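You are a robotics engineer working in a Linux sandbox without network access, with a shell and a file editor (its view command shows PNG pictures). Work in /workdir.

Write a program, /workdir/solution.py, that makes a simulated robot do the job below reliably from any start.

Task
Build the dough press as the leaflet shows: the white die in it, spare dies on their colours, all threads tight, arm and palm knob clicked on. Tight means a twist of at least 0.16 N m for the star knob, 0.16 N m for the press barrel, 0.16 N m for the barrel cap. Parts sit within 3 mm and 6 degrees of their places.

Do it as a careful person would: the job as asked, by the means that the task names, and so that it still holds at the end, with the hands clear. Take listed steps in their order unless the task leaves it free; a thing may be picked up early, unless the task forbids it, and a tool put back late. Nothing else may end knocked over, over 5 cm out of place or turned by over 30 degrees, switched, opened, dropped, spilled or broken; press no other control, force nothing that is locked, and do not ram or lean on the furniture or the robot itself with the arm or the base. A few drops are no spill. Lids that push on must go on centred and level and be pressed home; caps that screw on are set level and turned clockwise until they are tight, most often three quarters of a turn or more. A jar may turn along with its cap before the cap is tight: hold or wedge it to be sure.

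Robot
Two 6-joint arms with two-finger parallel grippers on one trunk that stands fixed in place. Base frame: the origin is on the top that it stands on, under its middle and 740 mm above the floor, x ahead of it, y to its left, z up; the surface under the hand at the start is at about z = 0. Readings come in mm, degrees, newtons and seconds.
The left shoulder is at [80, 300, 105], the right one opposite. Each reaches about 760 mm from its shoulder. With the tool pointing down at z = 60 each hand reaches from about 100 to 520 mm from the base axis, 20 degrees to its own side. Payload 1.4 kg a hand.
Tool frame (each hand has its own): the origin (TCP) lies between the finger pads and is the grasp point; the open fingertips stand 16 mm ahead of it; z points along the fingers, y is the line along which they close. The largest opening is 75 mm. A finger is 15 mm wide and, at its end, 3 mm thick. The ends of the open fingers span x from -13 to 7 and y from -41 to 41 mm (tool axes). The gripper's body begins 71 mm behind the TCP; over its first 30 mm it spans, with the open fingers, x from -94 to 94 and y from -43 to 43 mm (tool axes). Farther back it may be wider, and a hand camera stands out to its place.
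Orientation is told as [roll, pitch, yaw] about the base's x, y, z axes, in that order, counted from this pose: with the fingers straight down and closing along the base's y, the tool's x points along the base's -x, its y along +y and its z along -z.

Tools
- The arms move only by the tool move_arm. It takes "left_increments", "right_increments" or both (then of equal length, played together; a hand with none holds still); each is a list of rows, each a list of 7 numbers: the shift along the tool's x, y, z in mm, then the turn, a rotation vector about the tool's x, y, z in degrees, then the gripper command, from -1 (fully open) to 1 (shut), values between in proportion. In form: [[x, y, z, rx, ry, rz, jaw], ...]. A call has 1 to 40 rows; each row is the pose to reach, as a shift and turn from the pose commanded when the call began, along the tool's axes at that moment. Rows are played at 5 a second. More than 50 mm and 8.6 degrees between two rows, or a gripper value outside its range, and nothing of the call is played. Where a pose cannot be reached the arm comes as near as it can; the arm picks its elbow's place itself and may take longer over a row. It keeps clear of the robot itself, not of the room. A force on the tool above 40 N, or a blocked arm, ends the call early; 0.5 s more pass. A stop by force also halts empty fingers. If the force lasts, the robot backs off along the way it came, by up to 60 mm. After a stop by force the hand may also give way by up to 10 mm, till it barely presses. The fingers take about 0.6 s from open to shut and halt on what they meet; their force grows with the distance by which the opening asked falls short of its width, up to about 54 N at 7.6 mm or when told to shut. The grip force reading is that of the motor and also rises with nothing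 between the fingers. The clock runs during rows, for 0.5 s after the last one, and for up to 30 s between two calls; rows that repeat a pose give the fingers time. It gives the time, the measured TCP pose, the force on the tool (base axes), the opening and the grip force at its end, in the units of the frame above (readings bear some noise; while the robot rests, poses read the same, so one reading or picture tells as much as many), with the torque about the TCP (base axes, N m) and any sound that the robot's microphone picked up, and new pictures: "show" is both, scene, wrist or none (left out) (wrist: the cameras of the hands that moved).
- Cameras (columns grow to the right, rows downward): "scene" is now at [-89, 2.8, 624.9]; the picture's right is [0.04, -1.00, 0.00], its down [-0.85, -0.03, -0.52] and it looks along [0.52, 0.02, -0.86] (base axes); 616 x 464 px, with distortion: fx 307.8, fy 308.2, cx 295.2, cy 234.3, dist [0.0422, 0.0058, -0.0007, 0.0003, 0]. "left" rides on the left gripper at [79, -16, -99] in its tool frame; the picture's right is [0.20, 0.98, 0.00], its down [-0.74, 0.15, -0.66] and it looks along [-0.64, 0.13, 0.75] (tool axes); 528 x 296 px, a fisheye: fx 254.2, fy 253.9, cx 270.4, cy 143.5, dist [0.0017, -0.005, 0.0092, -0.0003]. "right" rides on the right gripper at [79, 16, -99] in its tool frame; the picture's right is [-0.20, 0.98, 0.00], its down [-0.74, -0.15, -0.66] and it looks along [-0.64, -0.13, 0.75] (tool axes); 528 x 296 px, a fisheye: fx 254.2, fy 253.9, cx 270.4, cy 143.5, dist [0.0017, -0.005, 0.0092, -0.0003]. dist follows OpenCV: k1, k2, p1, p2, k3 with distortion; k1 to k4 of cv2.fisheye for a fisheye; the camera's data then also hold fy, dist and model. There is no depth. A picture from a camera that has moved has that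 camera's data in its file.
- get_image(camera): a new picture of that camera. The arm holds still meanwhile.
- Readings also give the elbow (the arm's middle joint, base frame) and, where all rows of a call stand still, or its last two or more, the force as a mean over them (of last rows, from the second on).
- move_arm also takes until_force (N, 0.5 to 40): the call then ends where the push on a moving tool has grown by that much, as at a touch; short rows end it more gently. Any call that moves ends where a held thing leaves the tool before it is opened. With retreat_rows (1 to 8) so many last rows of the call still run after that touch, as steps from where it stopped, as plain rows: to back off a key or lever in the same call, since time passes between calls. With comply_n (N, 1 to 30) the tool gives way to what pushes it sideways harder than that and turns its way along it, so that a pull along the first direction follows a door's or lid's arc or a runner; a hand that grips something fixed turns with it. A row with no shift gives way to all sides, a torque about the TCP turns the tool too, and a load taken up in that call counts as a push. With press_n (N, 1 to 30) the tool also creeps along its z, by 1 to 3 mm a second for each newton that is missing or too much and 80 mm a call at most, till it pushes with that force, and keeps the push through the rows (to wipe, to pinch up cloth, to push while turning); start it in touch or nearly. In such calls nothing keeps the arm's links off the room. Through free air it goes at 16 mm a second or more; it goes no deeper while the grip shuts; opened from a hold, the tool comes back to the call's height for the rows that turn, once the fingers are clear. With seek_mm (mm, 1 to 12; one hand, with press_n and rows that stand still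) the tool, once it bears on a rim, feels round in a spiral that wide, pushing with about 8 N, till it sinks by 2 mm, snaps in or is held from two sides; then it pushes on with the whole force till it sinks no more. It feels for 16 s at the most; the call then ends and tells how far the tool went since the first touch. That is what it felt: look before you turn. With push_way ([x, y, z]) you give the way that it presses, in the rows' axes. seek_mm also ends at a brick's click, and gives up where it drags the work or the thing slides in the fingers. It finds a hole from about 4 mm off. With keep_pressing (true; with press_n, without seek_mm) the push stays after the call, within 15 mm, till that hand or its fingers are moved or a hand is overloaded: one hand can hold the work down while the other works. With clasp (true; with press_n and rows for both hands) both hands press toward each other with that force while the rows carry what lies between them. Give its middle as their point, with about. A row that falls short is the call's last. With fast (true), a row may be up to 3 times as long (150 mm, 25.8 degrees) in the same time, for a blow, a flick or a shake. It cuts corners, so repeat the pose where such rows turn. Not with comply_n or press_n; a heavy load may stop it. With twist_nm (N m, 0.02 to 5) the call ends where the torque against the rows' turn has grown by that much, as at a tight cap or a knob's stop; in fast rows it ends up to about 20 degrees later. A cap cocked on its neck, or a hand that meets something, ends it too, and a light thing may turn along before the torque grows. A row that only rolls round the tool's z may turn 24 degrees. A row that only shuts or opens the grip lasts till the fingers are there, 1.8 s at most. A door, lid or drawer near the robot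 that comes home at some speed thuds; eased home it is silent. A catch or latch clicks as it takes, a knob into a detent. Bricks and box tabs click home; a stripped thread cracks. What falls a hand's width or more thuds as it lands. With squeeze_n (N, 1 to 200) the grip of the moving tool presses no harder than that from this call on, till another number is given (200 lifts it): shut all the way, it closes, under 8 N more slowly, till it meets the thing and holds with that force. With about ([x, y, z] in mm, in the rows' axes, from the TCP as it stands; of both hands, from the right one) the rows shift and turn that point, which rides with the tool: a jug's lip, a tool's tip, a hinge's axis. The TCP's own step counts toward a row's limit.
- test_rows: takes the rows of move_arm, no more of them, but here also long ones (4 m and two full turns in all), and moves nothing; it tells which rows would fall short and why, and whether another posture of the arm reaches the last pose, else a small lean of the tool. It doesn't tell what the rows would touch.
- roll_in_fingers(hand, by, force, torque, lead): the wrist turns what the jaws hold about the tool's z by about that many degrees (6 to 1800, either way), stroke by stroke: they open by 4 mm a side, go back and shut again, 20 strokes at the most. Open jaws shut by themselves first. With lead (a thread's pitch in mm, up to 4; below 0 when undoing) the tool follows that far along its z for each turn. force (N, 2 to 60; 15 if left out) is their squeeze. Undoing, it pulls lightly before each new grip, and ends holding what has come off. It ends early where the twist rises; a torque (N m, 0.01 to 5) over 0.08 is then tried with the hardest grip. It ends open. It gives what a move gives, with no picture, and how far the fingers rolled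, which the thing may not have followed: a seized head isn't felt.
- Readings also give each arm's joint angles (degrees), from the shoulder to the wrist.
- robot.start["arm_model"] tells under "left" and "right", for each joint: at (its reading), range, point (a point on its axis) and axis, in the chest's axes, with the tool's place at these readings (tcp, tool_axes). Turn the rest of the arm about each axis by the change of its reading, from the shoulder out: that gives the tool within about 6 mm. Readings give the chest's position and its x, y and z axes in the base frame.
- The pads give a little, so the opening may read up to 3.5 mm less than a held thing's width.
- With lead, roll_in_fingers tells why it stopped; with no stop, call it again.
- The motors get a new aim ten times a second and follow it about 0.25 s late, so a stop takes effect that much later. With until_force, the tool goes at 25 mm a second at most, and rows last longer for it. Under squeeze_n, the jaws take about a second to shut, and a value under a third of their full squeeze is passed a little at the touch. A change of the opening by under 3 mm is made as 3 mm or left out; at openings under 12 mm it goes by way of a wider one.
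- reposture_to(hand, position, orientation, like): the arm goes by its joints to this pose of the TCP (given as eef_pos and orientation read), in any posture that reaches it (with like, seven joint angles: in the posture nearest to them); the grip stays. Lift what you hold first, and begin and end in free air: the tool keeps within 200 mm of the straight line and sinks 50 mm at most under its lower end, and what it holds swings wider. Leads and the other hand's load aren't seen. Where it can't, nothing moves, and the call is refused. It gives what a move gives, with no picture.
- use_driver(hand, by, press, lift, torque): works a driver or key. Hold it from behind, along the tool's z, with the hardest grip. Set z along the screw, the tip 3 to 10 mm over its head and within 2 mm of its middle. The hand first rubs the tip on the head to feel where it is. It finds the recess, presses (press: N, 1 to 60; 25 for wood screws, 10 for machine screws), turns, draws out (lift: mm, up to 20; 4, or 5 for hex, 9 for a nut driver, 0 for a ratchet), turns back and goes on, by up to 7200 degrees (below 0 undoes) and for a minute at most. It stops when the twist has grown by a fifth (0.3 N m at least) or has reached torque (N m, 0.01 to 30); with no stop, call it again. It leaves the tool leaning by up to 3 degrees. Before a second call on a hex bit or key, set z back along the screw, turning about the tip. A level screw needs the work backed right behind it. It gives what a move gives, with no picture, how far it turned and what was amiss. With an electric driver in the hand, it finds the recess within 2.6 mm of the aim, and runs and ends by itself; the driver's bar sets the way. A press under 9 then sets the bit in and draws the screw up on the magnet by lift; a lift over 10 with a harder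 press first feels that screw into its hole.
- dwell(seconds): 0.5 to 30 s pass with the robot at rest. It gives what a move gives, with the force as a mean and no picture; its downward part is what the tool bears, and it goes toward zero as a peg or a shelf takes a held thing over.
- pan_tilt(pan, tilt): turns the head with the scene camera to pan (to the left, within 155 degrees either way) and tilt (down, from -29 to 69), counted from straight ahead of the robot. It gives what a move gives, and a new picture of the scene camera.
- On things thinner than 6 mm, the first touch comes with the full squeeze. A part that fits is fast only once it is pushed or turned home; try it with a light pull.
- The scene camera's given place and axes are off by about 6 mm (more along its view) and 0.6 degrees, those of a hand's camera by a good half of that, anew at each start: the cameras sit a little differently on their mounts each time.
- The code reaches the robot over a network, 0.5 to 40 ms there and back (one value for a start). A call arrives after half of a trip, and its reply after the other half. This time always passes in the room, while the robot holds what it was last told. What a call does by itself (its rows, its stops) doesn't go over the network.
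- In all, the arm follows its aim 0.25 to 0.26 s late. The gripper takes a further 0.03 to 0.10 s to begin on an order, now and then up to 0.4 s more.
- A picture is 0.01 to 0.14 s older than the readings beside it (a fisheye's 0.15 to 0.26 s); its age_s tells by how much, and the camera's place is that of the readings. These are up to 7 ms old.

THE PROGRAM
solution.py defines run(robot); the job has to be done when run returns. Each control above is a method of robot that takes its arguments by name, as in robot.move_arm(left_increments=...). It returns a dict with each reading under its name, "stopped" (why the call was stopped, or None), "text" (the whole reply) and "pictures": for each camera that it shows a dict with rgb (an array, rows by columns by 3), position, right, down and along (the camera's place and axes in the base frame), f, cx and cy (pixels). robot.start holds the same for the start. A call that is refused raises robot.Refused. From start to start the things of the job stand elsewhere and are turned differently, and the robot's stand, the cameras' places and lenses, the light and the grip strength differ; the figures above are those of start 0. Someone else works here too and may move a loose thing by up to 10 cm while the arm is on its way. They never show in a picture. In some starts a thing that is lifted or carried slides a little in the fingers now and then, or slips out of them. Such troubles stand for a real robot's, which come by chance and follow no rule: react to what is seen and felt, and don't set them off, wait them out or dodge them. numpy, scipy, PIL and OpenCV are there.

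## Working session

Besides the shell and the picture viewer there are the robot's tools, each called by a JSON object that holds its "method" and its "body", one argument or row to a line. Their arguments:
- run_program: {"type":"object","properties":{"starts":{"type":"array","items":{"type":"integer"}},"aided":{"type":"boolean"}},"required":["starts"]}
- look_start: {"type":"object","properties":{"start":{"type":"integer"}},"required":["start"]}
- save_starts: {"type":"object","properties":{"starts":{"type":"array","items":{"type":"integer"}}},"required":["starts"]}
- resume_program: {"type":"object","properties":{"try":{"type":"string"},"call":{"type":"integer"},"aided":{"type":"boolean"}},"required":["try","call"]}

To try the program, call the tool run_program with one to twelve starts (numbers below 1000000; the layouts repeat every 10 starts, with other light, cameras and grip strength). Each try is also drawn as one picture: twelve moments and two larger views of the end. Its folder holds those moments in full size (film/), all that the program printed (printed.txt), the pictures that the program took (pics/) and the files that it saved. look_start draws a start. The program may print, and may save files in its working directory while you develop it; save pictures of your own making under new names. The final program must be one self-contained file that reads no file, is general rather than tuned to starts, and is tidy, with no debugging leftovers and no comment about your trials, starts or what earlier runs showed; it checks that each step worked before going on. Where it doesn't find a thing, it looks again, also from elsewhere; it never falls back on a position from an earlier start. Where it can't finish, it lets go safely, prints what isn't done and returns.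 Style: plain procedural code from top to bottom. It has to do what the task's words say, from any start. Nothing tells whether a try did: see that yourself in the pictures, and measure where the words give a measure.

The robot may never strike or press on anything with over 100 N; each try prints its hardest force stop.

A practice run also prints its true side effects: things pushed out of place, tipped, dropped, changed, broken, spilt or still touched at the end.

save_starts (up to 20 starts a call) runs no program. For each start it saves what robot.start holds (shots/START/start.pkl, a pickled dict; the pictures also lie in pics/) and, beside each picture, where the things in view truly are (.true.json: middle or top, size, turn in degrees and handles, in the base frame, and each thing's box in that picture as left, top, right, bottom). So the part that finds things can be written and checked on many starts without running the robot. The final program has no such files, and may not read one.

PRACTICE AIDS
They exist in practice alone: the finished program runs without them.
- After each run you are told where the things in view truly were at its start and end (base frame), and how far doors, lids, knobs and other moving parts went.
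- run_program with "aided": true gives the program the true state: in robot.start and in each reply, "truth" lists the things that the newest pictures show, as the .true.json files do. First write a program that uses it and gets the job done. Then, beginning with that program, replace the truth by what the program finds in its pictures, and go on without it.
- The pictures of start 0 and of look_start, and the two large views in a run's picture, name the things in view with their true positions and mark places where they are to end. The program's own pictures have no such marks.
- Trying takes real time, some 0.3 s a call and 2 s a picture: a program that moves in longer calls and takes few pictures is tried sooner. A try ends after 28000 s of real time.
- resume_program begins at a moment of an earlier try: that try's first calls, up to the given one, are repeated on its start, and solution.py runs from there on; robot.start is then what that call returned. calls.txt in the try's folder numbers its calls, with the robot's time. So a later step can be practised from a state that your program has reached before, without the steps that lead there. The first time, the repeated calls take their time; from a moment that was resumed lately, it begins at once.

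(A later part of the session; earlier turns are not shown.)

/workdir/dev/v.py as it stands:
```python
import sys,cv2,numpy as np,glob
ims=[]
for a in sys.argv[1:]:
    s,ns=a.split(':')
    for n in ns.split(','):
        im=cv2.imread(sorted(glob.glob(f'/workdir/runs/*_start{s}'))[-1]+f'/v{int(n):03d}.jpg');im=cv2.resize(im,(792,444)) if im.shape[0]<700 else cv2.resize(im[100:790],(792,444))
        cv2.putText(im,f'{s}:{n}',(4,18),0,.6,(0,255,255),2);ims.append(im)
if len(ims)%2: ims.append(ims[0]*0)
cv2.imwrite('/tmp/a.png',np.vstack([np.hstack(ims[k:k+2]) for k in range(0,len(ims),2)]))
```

```bash
cd /workdir/runs/027_start256; awk -F'[][ ]' '$2>=420 && $2<=572' log.txt | grep -v "agree\|spot " | grep "STUDY\|>> \|swing -[0-9][0-9]\|move l [0-9][0-9]\|want" | cut -c1-250 | head -70;  awk -F'[][ ]' '$2>=606 && $2<=632' log.txt | grep -v agree | cut -c1-250 | head -60
```

```text
[420 769s]    move l 13 {'fast': True} [242.5 120.6 158.1] e [ 47. -46. 141.  26.  95.   1.] F [4.4, 0.2, 3.5] [-0.05, -0.08, -0.11] op 74.8 
[422 769s]   == STUDY barrel [ 2.7 -2.1 31. ] tilt [-0.9  0.4] sd [0.36, 0.35, 0.25] barrel c=[330.0, 56.0, 181.0] yaw -90.0 tilt 1 (call 422)
[422 769s] >> feel_in barrel right 180.0 14.4 2.5
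[423 772s]       want [ 0.   0.  17.4] got [-1.1 -1.2 18.4] tilt [ 0.4 -0. ] f 0 lead [-0.5 -0.1 -0.2 -3.7 -1.   0.1]
[425 772s]   == STUDY barrel [-1.3 -1.9 18.9] tilt [ 0.4 -0.1] sd [0.31, 0.3, 0.2] barrel c=[329.0, 59.0, 169.0] yaw -89.0 tilt 0 (call 425)
[426 774s]       want [ 0.  -0.  16.4] got [-0.9 -1.2 18.5] tilt [ 0.2 -0.4] f 0 lead [-0.7  0.2 -2.  -2.3  0.2 -0.5]
[427 775s]       want [ 0.  -0.  16.4] got [ 0.4  1.1 15.9] tilt [-0.1 -0.2] f 0 lead [-0.6  0.  -1.9 -2.2  0.1  0.3]
[428 777s]       want [ 0.  -0.   9.9] got [ 0.8 -0.7  7.7] tilt [-0.1  0.2] f [ 0.   0.  -0.3] lead [-0.1  0.2 -0.7 -2.9 -0.1  0.1]
[430 777s]   == STUDY barrel [ 1.3 -0.   7.7] tilt [-0.   0.3] sd [0.29, 0.26, 0.2] barrel c=[332.0, 56.0, 158.0] yaw -90.0 tilt 0 (call 430)
[430 777s] >> feel_in barrel right 180.0 7.3 0.8
[431 779s]       want [-0.  -0.   9.3] got [1.8 0.7 7.8] tilt [0.  0.2] f 0 lead [ 0.2  0.1 -2.3 -2.1 -1.  -0.9]
[432 780s]       want [-0.  -0.   9.3] got [1.2 0.9 8.1] tilt [ 0.  -0.1] f 0 lead [ 0.4 -0.  -2.5 -1.7 -0.7 -0.8]
[433 782s]       want [-0.  -0.   2.8] got [0.8 0.1 6. ] tilt [0.3 0.1] f [ 0.   0.  -0.3] lead [ 0.5  0.5 -0.1 -3.6  0.1 -0.2]
[435 782s]   == STUDY barrel [ 0.7 -0.1  5.9] tilt [0.2 0.1] sd [0.29, 0.27, 0.2] barrel c=[331.0, 57.0, 156.0] yaw -90.0 tilt 0 (call 435)
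[436 784s]       want [ 0.7 -0.1  5.4] got [0.4 0.2 6.3] tilt [ 0.4 -0.1] f [ 0  0 -2] lead [ 0.6  1.   0.4 -1.7  0.4 -0.1]
[437 786s]       want [0.4 0.2 5.8] got [-0.6  0.8  7. ] tilt [ 0.9 -0.6] f [ 0  0 -4] lead [ 0.5  1.6  0.5  1.4  0.5 -0.2]
[439 786s]   == STUDY barrel [0.1 0.1 6. ] tilt [ 0.5 -0.2] sd [0.28, 0.25, 0.2] barrel c=[331.0, 57.0, 156.0] yaw -90.0 tilt 0 (call 439)
[440 790s]    move l 10 {'fast': True} [350.2 305.1 515.1] e [  2. -36.  95.  14.  95.  -3.] F [-1.8, -2.0, -4.8] [0.03, 0.16, 0.06] op 74.8 
[442 799s]       swing -95 short 0.0 [-1.5 -2.3  3.4] h 5.4 tq [0.19, -0.04, 0.04] grip 22.6 
[448 818s]       swing -135 short 0.2 [-0.6 -3.   2.8] h 4.6 tq [0.06, 0.08, 0.04] grip 19.9 
[455 836s]       swing -135 short 24.3 [ 0.8 -2.   0.7] h 3.9 tq [0.08, 0.05, -0.11] grip 20.7 STOP
[472 870s]       swing -135 short 0.4 [-1.3 -1.5  6.6] h 3.3 tq [0.0, 0.15, 0.04] grip 19.2 
[478 891s]       swing -135 short 10.6 [-0.6 -1.4  0.7] h 2.5 tq [0.3, 0.11, -0.08] grip 21.0 STOP
[495 926s]       swing -135 short 0.1 [-1.6 -1.7 -0.3] h 1.8 tq [-0.05, 0.19, 0.02] grip 20.8 
[503 950s]       swing -135 short 0.1 [-1.5 -1.5 -2.5] h 1.1 tq [0.05, 0.16, 0.05] grip 20.0 
[510 972s]       swing -135 short 0.1 [-2.6 -1.2 -1.8] h 0.3 tq [-0.09, 0.21, 0.07] grip 20.6 
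[518 995s]       swing -135 short -0.1 [-1.5 -1.5 -4.2] h 0.0 tq [-0.03, 0.24, 0.0] grip 20.1 
[525 1016s]       swing -135 short 18.8 [ 0.6 -1.6  0.5] h 0.0 tq [0.05, 0.14, -0.09] grip 21.5 STOP
[541 1045s]       swing -135 short -0.4 [-0.3 -3.  -4.6] h 0.0 tq [0.05, 0.09, 0.03] grip 21.2 
[547 1065s]       swing -135 short 21.5 [ 3.4 -1.7 -1.5] h 0.0 tq [0.16, 0.06, -0.12] grip 20.1 STOP
[563 1093s]       swing -135 short 27.7 [ 0.4 -1.6 -2.2] h 0.0 tq [0.13, 0.16, -0.11] grip 21.3 STOP
[606 1148s] spot stand scene True m 0.73 n 371 s 0.6 d [-0.  -0.4 -0.  -0.   0.   0. ] err [0.2 0.2 0.5] tilt 0/0
[606 1148s] >> fit_part plunger
[606 1148s] SNAP plunger
[606 1148s] >> plan plunger
[606 1148s] >> meets_body right plunger .
[607 1148s]   test every row is in reach
[607 1148s] << meets_body right plunger . False
[607 1148s] << plan plunger ('right', 50, 9.8, None)
[607 1148s] >> grasp plunger right .
[608 1156s]    move l 9 {'fast': True} [342.3 306.3 520. ] e [  1. -37.  95.  15.  93.  -2.] F [0.0, -2.1, 3.4] [-0.06, 0.11, 0.02] op 72.8 
[609 1159s]    move r 11 {'fast': True} [ 526.6 -236.2  120.7] e [ 10.  15. 102.  16.  97.   3.] F [-7.7, -1.2, -1.2] [-0.03, 0.12, 0.09] op 72.8 
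[610 1159s] spot plunger right True m 0.84 n 67 s 1.7 d [-0.7 -4.4 -2.2  0.   0.1  0.1] err [ 0.1 -5.1 -1.8] tilt 0/0
[611 1160s]    move r 4 {'fast': False} [ 524.1 -239.3  117.7] e [  9.  15. 103.  16.  96.   3.] F [5.8, 1.3, 1.4] [-0.07, 0.0, 0.02] op 72.8 
[612 1160s] spot plunger right True m 0.86 n 69 s 0.7 d [-0.5  0.2 -0.4 -0.   0.2  0. ] err [-0.1 -4.9 -1.9] tilt 0/0
[613 1162s]    move r 3 {'fast': False} [ 525.5 -237.7  102.3] e [  9.  17. 103.  16.  96.   2.] F [-0.8, 0.9, 2.1] [-0.02, 0.09, -0.06] op 54.8 
[614 1163s]    move r 6 {'fast': False} [ 548.3 -237.8   95. ] e [ 9. 21. 99. 14. 95.  2.] F [-8.1, 0.4, -1.1] [-0.07, 0.12, -0.06] op 54.8 
[615 1165s]    move r 4 {'fast': False} [ 548.9 -240.6   92.1] e [ 9. 21. 99. 13. 96.  2.] F [-0.6, 0.4, 2.4] [0.0, 0.12, 0.05] op 54.8 
[616 1166s]    move r 2 {'fast': False} [ 549.1 -236.5   92.4] e [ 9. 21. 99. 13. 96.  2.] F [1.4, -0.4, 3.2] [-0.01, 0.15, 0.08] op 54.8 
[617 1166s]    move r 2 {'fast': False} [ 547.5 -240.7   88.6] e [  9.  21. 100.  13.  96.   2.] F [0.3, 1.0, 2.7] [-0.07, -0.03, -0.03] op 54.8 
[618 1168s]    move r 1 {'fast': False, 'squeeze_n': 200} [ 547.2 -240.2   88.2] e [  9.  21. 100.  13.  96.   2.] F [0.6, 0.3, 2.7] [-0.1, 0.11, -0.05] op 8.8 
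[618 1168s] << grasp plunger right . True
[619 1169s]    move r 5 {'fast': False} [ 550.9 -238.9  111.3] e [ 9. 21. 95. 19. 96.  2.] F [-1.3, 0.1, -6.0] [-0.05, -0.12, -0.02] op 8.8 
[619 1169s] >> line_up plunger right
[620 1172s]    move r 15 {'fast': False} [ 469.3 -170.3  259.3] e [16.  0. 91. 34. 89.  1.] F [0.3, -0.7, 0.0] [0.0, 0.01, -0.04] op 0.0 stopped in row 5 (right hand): the held thing left the tool; the commanded pose is now the measured one
[620 1172s] TROUBLE ('plunger',) the plunger slipped out of the fingers
[620 1172s] >> withdraw left
[620 1172s] << withdraw left 
[620 1172s] >> withdraw right
[621 1173s]    repo r 0  [ 470.  -172.5  260.2] e [16.  0. 91. 34. 89.  1.] F [-0.5, 0.6, 0.5] [-0.01, 0.03, -0.05] op 0.0 
[622 1174s]    move r 1 {'fast': False} [ 469.6 -171.5  260.1] e [16.  0. 91. 34. 89.  1.] F [4.9, 0.2, 3.0] [0.0, 0.04, 0.06] op 0.0 
[623 1175s]    move r 1 {'fast': False, 'squeeze_n': 200} [ 469.5 -172.1  259. ] e [16.  0. 92. 34. 89.  1.] F [4.7, 1.2, 4.2] [-0.07, 0.13, 0.02] op 18.0 
[624 1177s]    move r 8 {'fast': True} [ 323.4 -303.2  515.6] e [  0. -37.  96.  21.  91.  -3.] F [-0.1, 3.1, -3.7] [0.08, 0.11, -0.04] op 18.0 
[624 1177s] << withdraw right 
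[624 1177s] >> withdraw left
[624 1177s] << withdraw left 
[624 1177s] >> withdraw right
[624 1177s] << withdraw right 
[624 1177s] >> survey
[625 1178s]    pan_ r 0 {'pan': 25.0, 'tilt': 58.0} [ 322.6 -301.5  516.6] e [  0. -37.  96.  21.  90.  -3.] F [0.3, 2.9, -4.1] [0.05, 0.11, -0.01] op 18.0 
[625 1178s] spot stand scene True m 0.81 n 378 s 0.3 d [-0.1 -0.2 -0.  -0.   0.   0. ] err [-0.1  0.2  0.6] tilt 0/0
[625 1178s] SCAN scene camera {'plunger': [2.0, -2.0]}
[626 1188s]    pan_ r 0 {'pan': 0.298379775233915, 'tilt': 57.0} [ 322.2 -302.   518. ] e [  0. -37.  96.  21.  90.  -3.] F [0.2, 1.4, -3.3] [0.04, 0.06, -0.05] op 18.0 
[626 1188s] spot stand scene True m 0.82 n 384 s 0.2 d [-0.  -0.1 -0.  -0.   0.   0. ] err [-0.2  0.3  0.6] tilt 0/0
[626 1188s] << survey 
[626 1188s] >> fit_part plunger
[626 1188s] SNAP plunger
[626 1188s] >> look_closely plunger
[626 1188s] >> watch right . .
[627 1192s]    move r 14 {'fast': True} [ 565.9 -273.8  100.5] e [-9. 36. 76. 44. 62. 78.] F [-9.2, 2.5, -2.7] [-0.15, -0.06, -0.01] op 75.0 
[627 1192s] << watch right . . True
[628 1192s] SCAN right camera {'plunger': [2.0, -4.0]}
[628 1192s] << look_closely plunger False
[628 1192s] >> plan plunger
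[628 1192s] TROUBLE ('plunger',) found no grip for the plunger
[628 1192s] >> withdraw left
[628 1192s] << withdraw left 
[628 1192s] >> withdraw right
[629 1200s]    move r 1 {'fast': False} [ 564.4 -269.4   98.3] e [-9. 36. 77. 44. 62. 78.] F [6.6, -1.6, 0.6] [0.02, 0.0, 0.03] op 75.0 
[630 1201s]    move r 1 {'fast': False, 'squeeze_n': 200} [ 563.5 -270.5   97.5] e [-9. 36. 77. 44. 62. 78.] F [7.3, -2.0, 1.1] [0.01, 0.08, 0.04] op 75.0 
[631 1204s]    move r 11 {'fast': True} [ 316.2 -295.5  524.6] e [  2. -37.  95.  20.  91.  -3.] F [0.8, -3.1, 3.6] [0.05, 0.13, 0.05] op 75.0 
```

```bash
cd /workdir/runs/027_start258; awk -F'[][ ]' '$2>=134 && $2<=172' log.txt | grep -v "spot stand" | cut -c1-200 | head -90
```

```text
[134 236s]    move l 7 {'fast': False} [189.7   1.1  50.8] e [66. 25. 91. 66. 89. -3.] F [-1.2, -0.4, -3.1] [-0.08, 0.03, 0.04] op 66.2 
[134 236s] << let_go blue die left stand . 
[134 236s] >> check_seat blue die left
[136 236s] spot blue die left  True m 0.83 n 66 s 0.4 d [-1.  -0.6  0.2  0.5  0.3 -0. ] 
[136 236s] spot blue die right True m 0.79 n 44 s 2.0 d [ 0.8  0.2 -1.3  0.6 -0.3  0. ] err [-0.   0.  -0.3] tilt 1/0
[136 236s]    agree 0.80
[136 236s]    agree 0.76
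[136 236s] spot blue die left  True m 0.82 n 68 s 0.1 d [-1.1 -0.6  0.3  0.6  0.5 -0. ] 
[136 236s] spot blue die right True m 0.79 n 44 s 1.8 d [ 0.9  0.3 -1.5  0.6 -0.5  0. ] err [-0.   0.  -0.3] tilt 1/0
[136 236s]    agree 0.78
[136 236s]    agree 0.77
[136 236s]   == STUDY blue die [-0.3  0.5 -0.5] tilt [-0. -1.] sd [0.3, 0.35, 0.4] blue die c=[185.0, -1.0, 18.0] yaw -158.0 tilt 0 (call 136)
[136 236s] << check_seat blue die left 
[136 236s] << fit_part blue die 
[137 236s] >> fit_part cleaning pin
[137 236s] SNAP cleaning pin
[137 236s] >> plan cleaning pin
[137 236s] >> meets_body left cleaning pin .
[138 236s]   test every row is in reach
[138 236s] << meets_body left cleaning pin . False
[138 236s] << plan cleaning pin ('left', 10, 13, None)
[138 236s] >> grasp cleaning pin left .
[139 245s]    move r 22 {'fast': True} [ 349.2 -295.7  519.1] e [  2. -35.  95.  14.  93.   2.] F [1.2, 1.9, 3.5] [0.04, -0.12, 0.05] op 75.1 
[140 251s]    move l 21 {'fast': True} [188.5 301.8 106.1] e [-15. -16. 125.  80.  85.  25.] F [0.4, -1.0, 2.8] [0.04, -0.04, -0.03] op 75.1 
[141 251s] spot cleaning pin left  True m 0.88 n 48 s 0.5 d [-0.9  0.9 -0.8  1.   0.3 -0. ] err [-1.2 -1.  -1.2] tilt 1/0
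[142 252s]    move l 5 {'fast': False} [183.4 299.5  86.7] e [-14. -16. 129.  77.  86.  26.] F [2.1, 2.3, 1.8] [-0.1, 0.04, -0.01] op 33.5 
[143 254s]    move l 6 {'fast': False} [182.7 295.7  64.8] e [-13. -16. 134.  71.  86.  27.] F [4.4, 2.3, 1.4] [-0.01, 0.06, -0.04] op 33.5 
[144 255s]    move l 4 {'fast': False} [183.2 296.6  59.3] e [-13. -15. 135.  69.  85.  27.] F [-0.1, 1.0, 3.7] [0.06, 0.08, 0.01] op 33.5 
[145 256s]    move l 1 {'fast': False, 'squeeze_n': 200} [182.6 296.4  59.1] e [-13. -15. 135.  69.  85.  27.] F [1.5, 2.0, 4.7] [0.08, 0.05, -0.05] op 11.5 
[145 256s] << grasp cleaning pin left . True
[146 258s]    move l 5 {'fast': False} [185.4 296.6  87.7] e [-13. -16. 129.  76.  85.  27.] F [-0.2, 1.3, -3.4] [0.05, -0.04, -0.05] op 11.5 
[146 258s] >> line_up cleaning pin left
[147 265s]    move l 19 {'fast': True} [263.5 -19.5 102.1] e [  68.   21.   87.   71.   99. -102.] F [-2.0, 5.7, -1.5] [-0.11, 0.01, 0.02] op 11.5 
[147 265s] >> watch right . . left camera
[147 265s] << watch right . . left camera False
[150 265s] spot cleaning pin left  None m 0.70 n 11 s 0.3 d [ 0.  0.  0.  0. -0. -0.] 
[150 265s] spot cleaning pin right None  d [ 0.  0.  0. -0.  0.  0.] 
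[150 265s] spot cleaning pin scene None  d [ 0.  0.  0.  0. -0. -0.] err [ 0.8 -0.6 -1.9] tilt 0/1
[150 265s]    agree 0.50
[150 265s]    agree 0.50
[150 265s]    agree 0.50
[150 265s] spot cleaning pin left  None m 0.75 n 11 s 0.4 d [ 0.  0.  0.  0. -0. -0.] 
[150 265s] spot cleaning pin right None  d [ 0.  0.  0. -0.  0.  0.] 
[150 265s] spot cleaning pin scene None  d [ 0.  0.  0.  0. -0. -0.] err [ 0.8 -0.6 -1.9] tilt 0/1
[150 265s]    agree 0.50
[150 265s]    agree 0.50
[150 265s]    agree 0.50
[150 265s] spot cleaning pin left  True m 0.74 n 33 s 4.7 d [ 2.6 10.1  0.2 19.6 -7.2  0. ] 
[150 265s] spot cleaning pin right None  d [ 0.  0.  0.  0. -0.  0.] 
[150 265s] spot cleaning pin scene None  d [ 0.  0.  0. -0. -0. -0.] err [ 1.9 -1.1 -3.7] tilt 21/1
[150 265s]    agree 0.75
[150 265s]    agree 0.50
[150 265s]    agree 0.50
[150 265s]   == STUDY cleaning pin [ 4.1 -6.  32.9] tilt [-0.1  0.1] sd [1.93, 1.93, 1.63] cleaning pin c=[265.0, -17.0, 83.0] yaw -30.0 tilt 1 (call 150)
[150 265s] << line_up cleaning pin left 240.0
[150 265s] >> feel_in cleaning pin left 240.0 20.5 2.5
[151 268s]    move l 7 {'fast': False} [273.4 -12.5  93.1] e [  66.   21.   90.   69.   99. -103.] F [1.6, -4.7, 2.6] [0.04, 0.11, 0.05] op 11.5 
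[151 268s]       want [-0.   0.  23.5] got [-0.4 -0.1 23.2] tilt [0.2 0.2] f 0 lead [-0.3 -0.8  1.1 -1.   0.7 -0.5]
[153 268s] spot cleaning pin left  None m 0.76 n 11 s 0.2 d [ 0.  0.  0. -0.  0.  0.] 
[153 268s] spot cleaning pin right None  d [ 0. -0.  0. -0.  0.  0.] err [ 1.5  0.4 -1.3] tilt 0/1
[153 268s]    agree 0.50
[153 268s]    agree 0.50
[153 268s] spot cleaning pin left  True m 0.80 n 41 s 12.6 d [ 4.4  8.4 -0.5 17.5 -9.   0.4] 
[153 268s] spot cleaning pin right None  d [ 0.  0. -0.  0.  0.  0.] err [ 2.   0.9 -3.6] tilt 20/1
[153 268s]    agree 0.74
[153 268s]    agree 0.50
[153 268s] spot cleaning pin left  None m 0.74 n 11 s 0.0 d [ 0.  0.  0. -0.  0.  0.] 
[153 268s] spot cleaning pin right None  d [ 0. -0.  0. -0.  0.  0.] err [ 1.5  0.4 -1.3] tilt 0/1
[153 268s]    agree 0.50
[153 268s]    agree 0.50
[153 268s]   == STUDY cleaning pin [ 5.  -8.4 23. ] tilt [-10.3  16.3] sd [0.52, 0.51, 2.54] cleaning pin c=[270.0, -14.0, 73.0] yaw -30.0 tilt 1 (call 153)
[154 271s]    move l 9 {'fast': False} [263.7 -17.6  92.7] e [ 75.  26.  89.  71. 118. -94.] F [-0.3, 6.8, -1.6] [-0.07, 0.07, -0.05] op 11.5 
[154 271s]       want [ 0.   0.  22.5] got [-1.6  2.8 22.7] tilt [-0.8  0.4] f 0 lead [ 0.6  1.4 -1.5  1.1  1.2  0.9]
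[155 272s]    move l 2 {'fast': False} [259.9 -20.3  92.9] e [ 76.  27.  88.  72. 118. -93.] F [-1.4, 8.4, -2.4] [-0.09, 0.09, -0.03] op 11.5 
[155 272s]       want [ 0.   0.  22.5] got [ 0.3 -0.8 23.1] tilt [ 0.1 -0.2] f 0 lead [ 0.4  1.5 -1.6  1.1  1.   0.9]
[156 274s]    move l 9 {'fast': False} [264.  -15.1  85.8] e [ 75.  28.  89.  72. 118. -92.] F [-0.8, -0.9, 4.3] [0.12, 0.07, -0.01] op 11.5 
[156 274s]       want [ 0.  0. 16.] got [-2.9 -1.3 16.8] tilt [ 0.7 -0.4] f [ 0.   0.  -0.3] lead [-0.3  1.5  0.9 -1.5 -1.   0.3]
[158 274s] spot cleaning pin left  True m 0.78 n 41 s 0.6 d [ 0.1 -0.  -0.3 -0.   0.5  0. ] 
[158 274s] spot cleaning pin right None  d [ 0. -0.  0. -0. -0.  0.] err [ 2.6  0.9 -3.7] tilt 1/22
[158 274s]    agree 0.75
[158 274s]    agree 0.50
[158 274s] spot cleaning pin left  True m 0.82 n 41 s 0.4 d [-0.   0.2 -2.1  0.4  0.6  0.3] 
[158 274s] spot cleaning pin right None  d [ 0. -0.  0.  0. -0.  0.] err [ 2.7  1.  -5.5] tilt 1/22
[158 274s]    agree 0.74
[158 274s]    agree 0.50
[158 274s] spot cleaning pin left  True m 0.82 n 41 s 0.2 d [-0.1  0.2 -3.3  0.3  0.7  0.2] 
[158 274s] spot cleaning pin right None  d [ 0.  0. -0.  0. -0. -0.] err [ 2.7  1.  -6.7] tilt 1/22
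[158 274s]    agree 0.77
[158 274s]    agree 0.50
[158 274s]   == STUDY cleaning pin [-2.7 -1.6 16.1] tilt [ 0.4 -0.8] sd [0.44, 0.43, 2.19] cleaning pin c=[267.0, -12.0, 68.0] yaw -31.0 tilt 22 (call 158)
```

```bash
cd /workdir; cat dev/ed.py; cat src/10_geometry.py | sed -n 60,130p; sed -n 125,160p src/20_shapes.py
```

```text
def sub(p,a,b,n=1):
    p='/workdir/src/'+p;s=open(p).read();assert s.count(a)>=1,(p,a);assert n==0 or s.count(a)==n,(p,a,s.count(a));open(p,'w').write(s.replace(a,b))
def adjoint(T):
    """Carries a small twist in the frame T over to the frame that T is given in."""
    A = np.zeros((6, 6))
    A[:3, :3] = A[3:, 3:] = T[:3, :3]
    A[:3, 3:] = np.radians(np.cross(T[:3, 3], T[:3, :3].T).T)
    return A


def spread(mm, degrees):
    return np.diag(np.r_[np.broadcast_to(mm, 3), np.broadcast_to(degrees, 3)] ** 2.0)


def lean(T):
    """The angle between a pose's z axis and the vertical."""
    return angle(np.hypot(T[..., 0, 2], T[..., 1, 2]), T[..., 2, 2])


DOWN = np.diag([-1.0, 1.0, -1.0, 1.0])


# ---------------------------------------------------------------- arm kinematics

SIDE = {'left': 1.0, 'right': -1.0}
SHOULDER, UPPER_ARM, FOREARM, FOREARM_RISE, WRIST, PALM, FINGER_OFFSET = 20.0, 264.0, 245.0, 60.0, 74.0, 166.1, 44.3
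LOWEST = np.array([-95.0, -60.0, 26.0, -80.0, 15.0, -112.0])
HIGHEST = np.array([125.0, 105.0, 165.0, 83.0, 165.0, 112.0])


def link_frames(hand, q):
    """The frames of the six joints and of the tool."""
    s, q = SIDE[hand], np.asarray(q, float)
    steps = (shift(60, 300 * s, 105) @ turn('z', -s * q[..., 0]), shift(SHOULDER) @ turn('y', q[..., 1]),
             shift(z=UPPER_ARM) @ turn('y', q[..., 2]), shift(-FOREARM_RISE, 0, FOREARM) @ turn('y', q[..., 3]),
             shift(z=WRIST) @ turn('x', s * (90 - q[..., 4])), turn('z', -s * q[..., 5]), shift(FINGER_OFFSET, 0, PALM))
    return list(itertools.accumulate(steps, np.matmul))


def forward(hand, q):
    return link_frames(hand, q)[-1]


def inverse(hand, T):
    """Joint angles for tool poses; the elbow comes out straight where a pose is too far."""
    s = SIDE[hand]
    T = shift(-60, -300 * s, -105) @ T @ shift(-FINGER_OFFSET, 0, -PALM)
    swing = angle(T[..., 1, 3], T[..., 0, 3])
    T = shift(-SHOULDER) @ turn('z', -swing) @ T
    pitch = angle(T[..., 0, 2], T[..., 2, 2]) % 360
    aside = -np.degrees(np.arcsin(np.clip(T[..., 1, 2], -1, 1)))
    rest = turn('x', -aside) @ turn('y', -pitch) @ T
    x = T[..., 0, 3] - WRIST * np.sin(np.radians(pitch))
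    z = T[..., 2, 3] - WRIST * np.cos(np.radians(pitch))
    length = np.hypot(FOREARM, FOREARM_RISE)
    bend = np.arccos(np.clip((x * x + z * z - UPPER_ARM ** 2 - length ** 2) / (2 * UPPER_ARM * length), -1, 1))
    upper = angle(x, z) - angle(length * np.sin(bend), UPPER_ARM + length * np.cos(bend))
    elbow = np.degrees(bend) + angle(FOREARM_RISE, FOREARM)
    return np.stack([-s * swing, upper, elbow, pitch - upper - elbow, 90 - s * aside,
                     -s * angle(rest[..., 1, 0], rest[..., 0, 0])], -1)


def joint_twists(hand, q):
    """The tool's twist in the base frame per degree of each joint, and each joint's lever to the hand's weight."""
    frames = link_frames(hand, q)
    s = SIDE[hand]
    axes = np.array([F[:3, k] * sign for F, k, sign in zip(frames, (2, 1, 1, 1, 0, 2), (-s, 1, 1, 1, -s, -s))])
    points = np.array([F[:3, 3] for F in frames[:6]])
    weight = apply(frames[-1], np.array([[-20.0, 0, -85]]))
    levers = (axes * np.cross(weight - points, [0, 0, -0.001])).sum(1)
    return np.c_[np.radians(np.cross(points, axes)), axes].T, levers


        edges += [line(ends[a], ends[b], gap=2.5) for a, b in ((0, 1), (2, 3), (3, 4), (5, 0), (5, 2))]
    return {**shape(edges, solids), 'size': 400.0, 'hides itself': False}


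def leaflet_shape():
    sheet = [(-96, -210, 0), (-96, 210, 0), (38, 210, 265), (38, -210, 265)]
    return shape([line(sheet[k - 1], sheet[k], gap=8) for k in range(4)], [hull(sheet + [(97, -210, 0), (97, 210, 0)])])


STAR = np.array([(16.85 + 1.15 * np.cos(6 * a)) * np.array([np.cos(a), np.sin(a)]) for a in np.radians(np.arange(0, 360, 15))])
DIE = shape([ring(22.6, 11.1), ring(22.5, 0.5, weight=0.7), flanks(23, 2, 10)], [drum(22.5, 0.5, 11.1)])
BOARD = shape([outline(corners(125, 125), 8, gap=6)], [prism(corners(125, 125), 0, 8)])
SHAPES = {
    'stand': stand_shape(), 'leaflet': leaflet_shape(), 'left board': BOARD, 'right board': BOARD,
    'holder': shape([ring(22, 30), ring(22, 0)], [drum(22, 0, 30)]),
    'red die': DIE, 'yellow die': DIE, 'green die': DIE, 'blue die': DIE, 'white die': DIE,
    'cleaning pin': shape([ring(6.5, 61), ring(6.5, 21.5), flanks(6.5, 21.5, 61), flanks(1.5, 0, 21, weight=0.4)],
                          [drum(6.5, 21.5, 61), drum(1.5, 0, 22)]),
    'drip cup': shape([ring(26, 33.7), ring(23.9, 33.7), ring(26, 1, weight=0.5), ring(23.9, 3, weight=0.4), flanks(26, 1, 33)],
                      [drum(26, 0, 33.7), drum(23.9, 3, 40, sign=-1)]),
    'press arm': arm_shape(),
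    'star knob': shape([outline(STAR, 19), outline(STAR, 5, 0.7), ring(3.9, 19), ring(10.5, 0), flanks(10.5, 0, 5)]
                       + [flanks(5, 5, 19, *(lobe * 13 / 18)) for lobe in STAR[::4]], [prism(STAR[::4], 5, 19), drum(10.5, 0, 6)]),
    'barrel': shape([ring(30, 0), ring(27.9, 0, weight=0.5), ring(30, 12), flanks(30, 0, 12), flanks(26.5, 12, 85),
                     ring(26.5, 85), ring(24.3, 85, weight=0.7)],
                    [drum(30, 0, 12), drum(26.5, 1, 85), drum(24.3, -1, 90, sign=-1), drum(27.9, -1, 8, sign=-1)]),
    'plunger': shape([ring(23, 10), ring(23, 0, weight=0.5), flanks(23, 0, 10), flanks(4.9, 10, 115), ring(4.9, 115), ring(4.9, 10)],
                     [drum(23, 0, 10), drum(4.9, 0, 115)]),
    'barrel cap': shape([ring(30.2, 16), ring(5.45, 16), ring(30.2, 0, weight=0.6), flanks(30.2, 0, 16)],
                        [drum(30, 0, 16), drum(5.45, -1, 20, sign=-1)]),
    'palm knob': shape([ring(20.1, 17.5), ring(20.1, 29), flanks(20.1, 17.5, 29), ring(14.5, 34, weight=0.4), ring(11.7, 0),
                        flanks(11.7, 0, 17.5)], [drum(20, 17.5, 29), drum(17, 18, 31.5), drum(14.5, 18, 34), drum(11.7, 0, 18)]),
}
FLAT = ('left board', 'right board', 'holder')
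```

```bash
cd /workdir/dev; python3 v.py 256:626,628 258:164,172 2>/dev/null || ls ../runs/027_start258/v1[6-8]*.jpg; grep -n "STUDY" ../runs/027_start258/log.txt | tail -3 | cut -c1-200
```

```text
../runs/027_start258/v162.jpg
../runs/027_start258/v163.jpg
../runs/027_start258/v165.jpg
../runs/027_start258/v166.jpg
../runs/027_start258/v167.jpg
../runs/027_start258/v168.jpg
../runs/027_start258/v172.jpg
../runs/027_start258/v173.jpg
../runs/027_start258/v176.jpg
../runs/027_start258/v178.jpg
../runs/027_start258/v180.jpg
../runs/027_start258/v181.jpg
../runs/027_start258/v182.jpg
../runs/027_start258/v183.jpg
../runs/027_start258/v184.jpg
../runs/027_start258/v186.jpg
526:[158 274s]   == STUDY cleaning pin [-2.7 -1.6 16.1] tilt [ 0.4 -0.8] sd [0.44, 0.43, 2.19] cleaning pin c=[267.0, -12.0, 68.0] yaw -31.0 tilt 22 (call 158)
549:[163 280s]   == STUDY cleaning pin [ 1.2 -1.9 14.4] tilt [ 0.1 -1.1] sd [0.54, 0.52, 2.49] cleaning pin c=[219.0, 13.0, 24.0] yaw -17.0 tilt 90 (call 163)
574:[167 286s]   == STUDY cleaning pin [ 1.2 -1.9 14.4] tilt [ 0.1 -1.1] sd [1.17, 1.17, 2.7] cleaning pin c=[219.0, 13.0, 24.0] yaw -17.0 tilt 90 (call 167)
```

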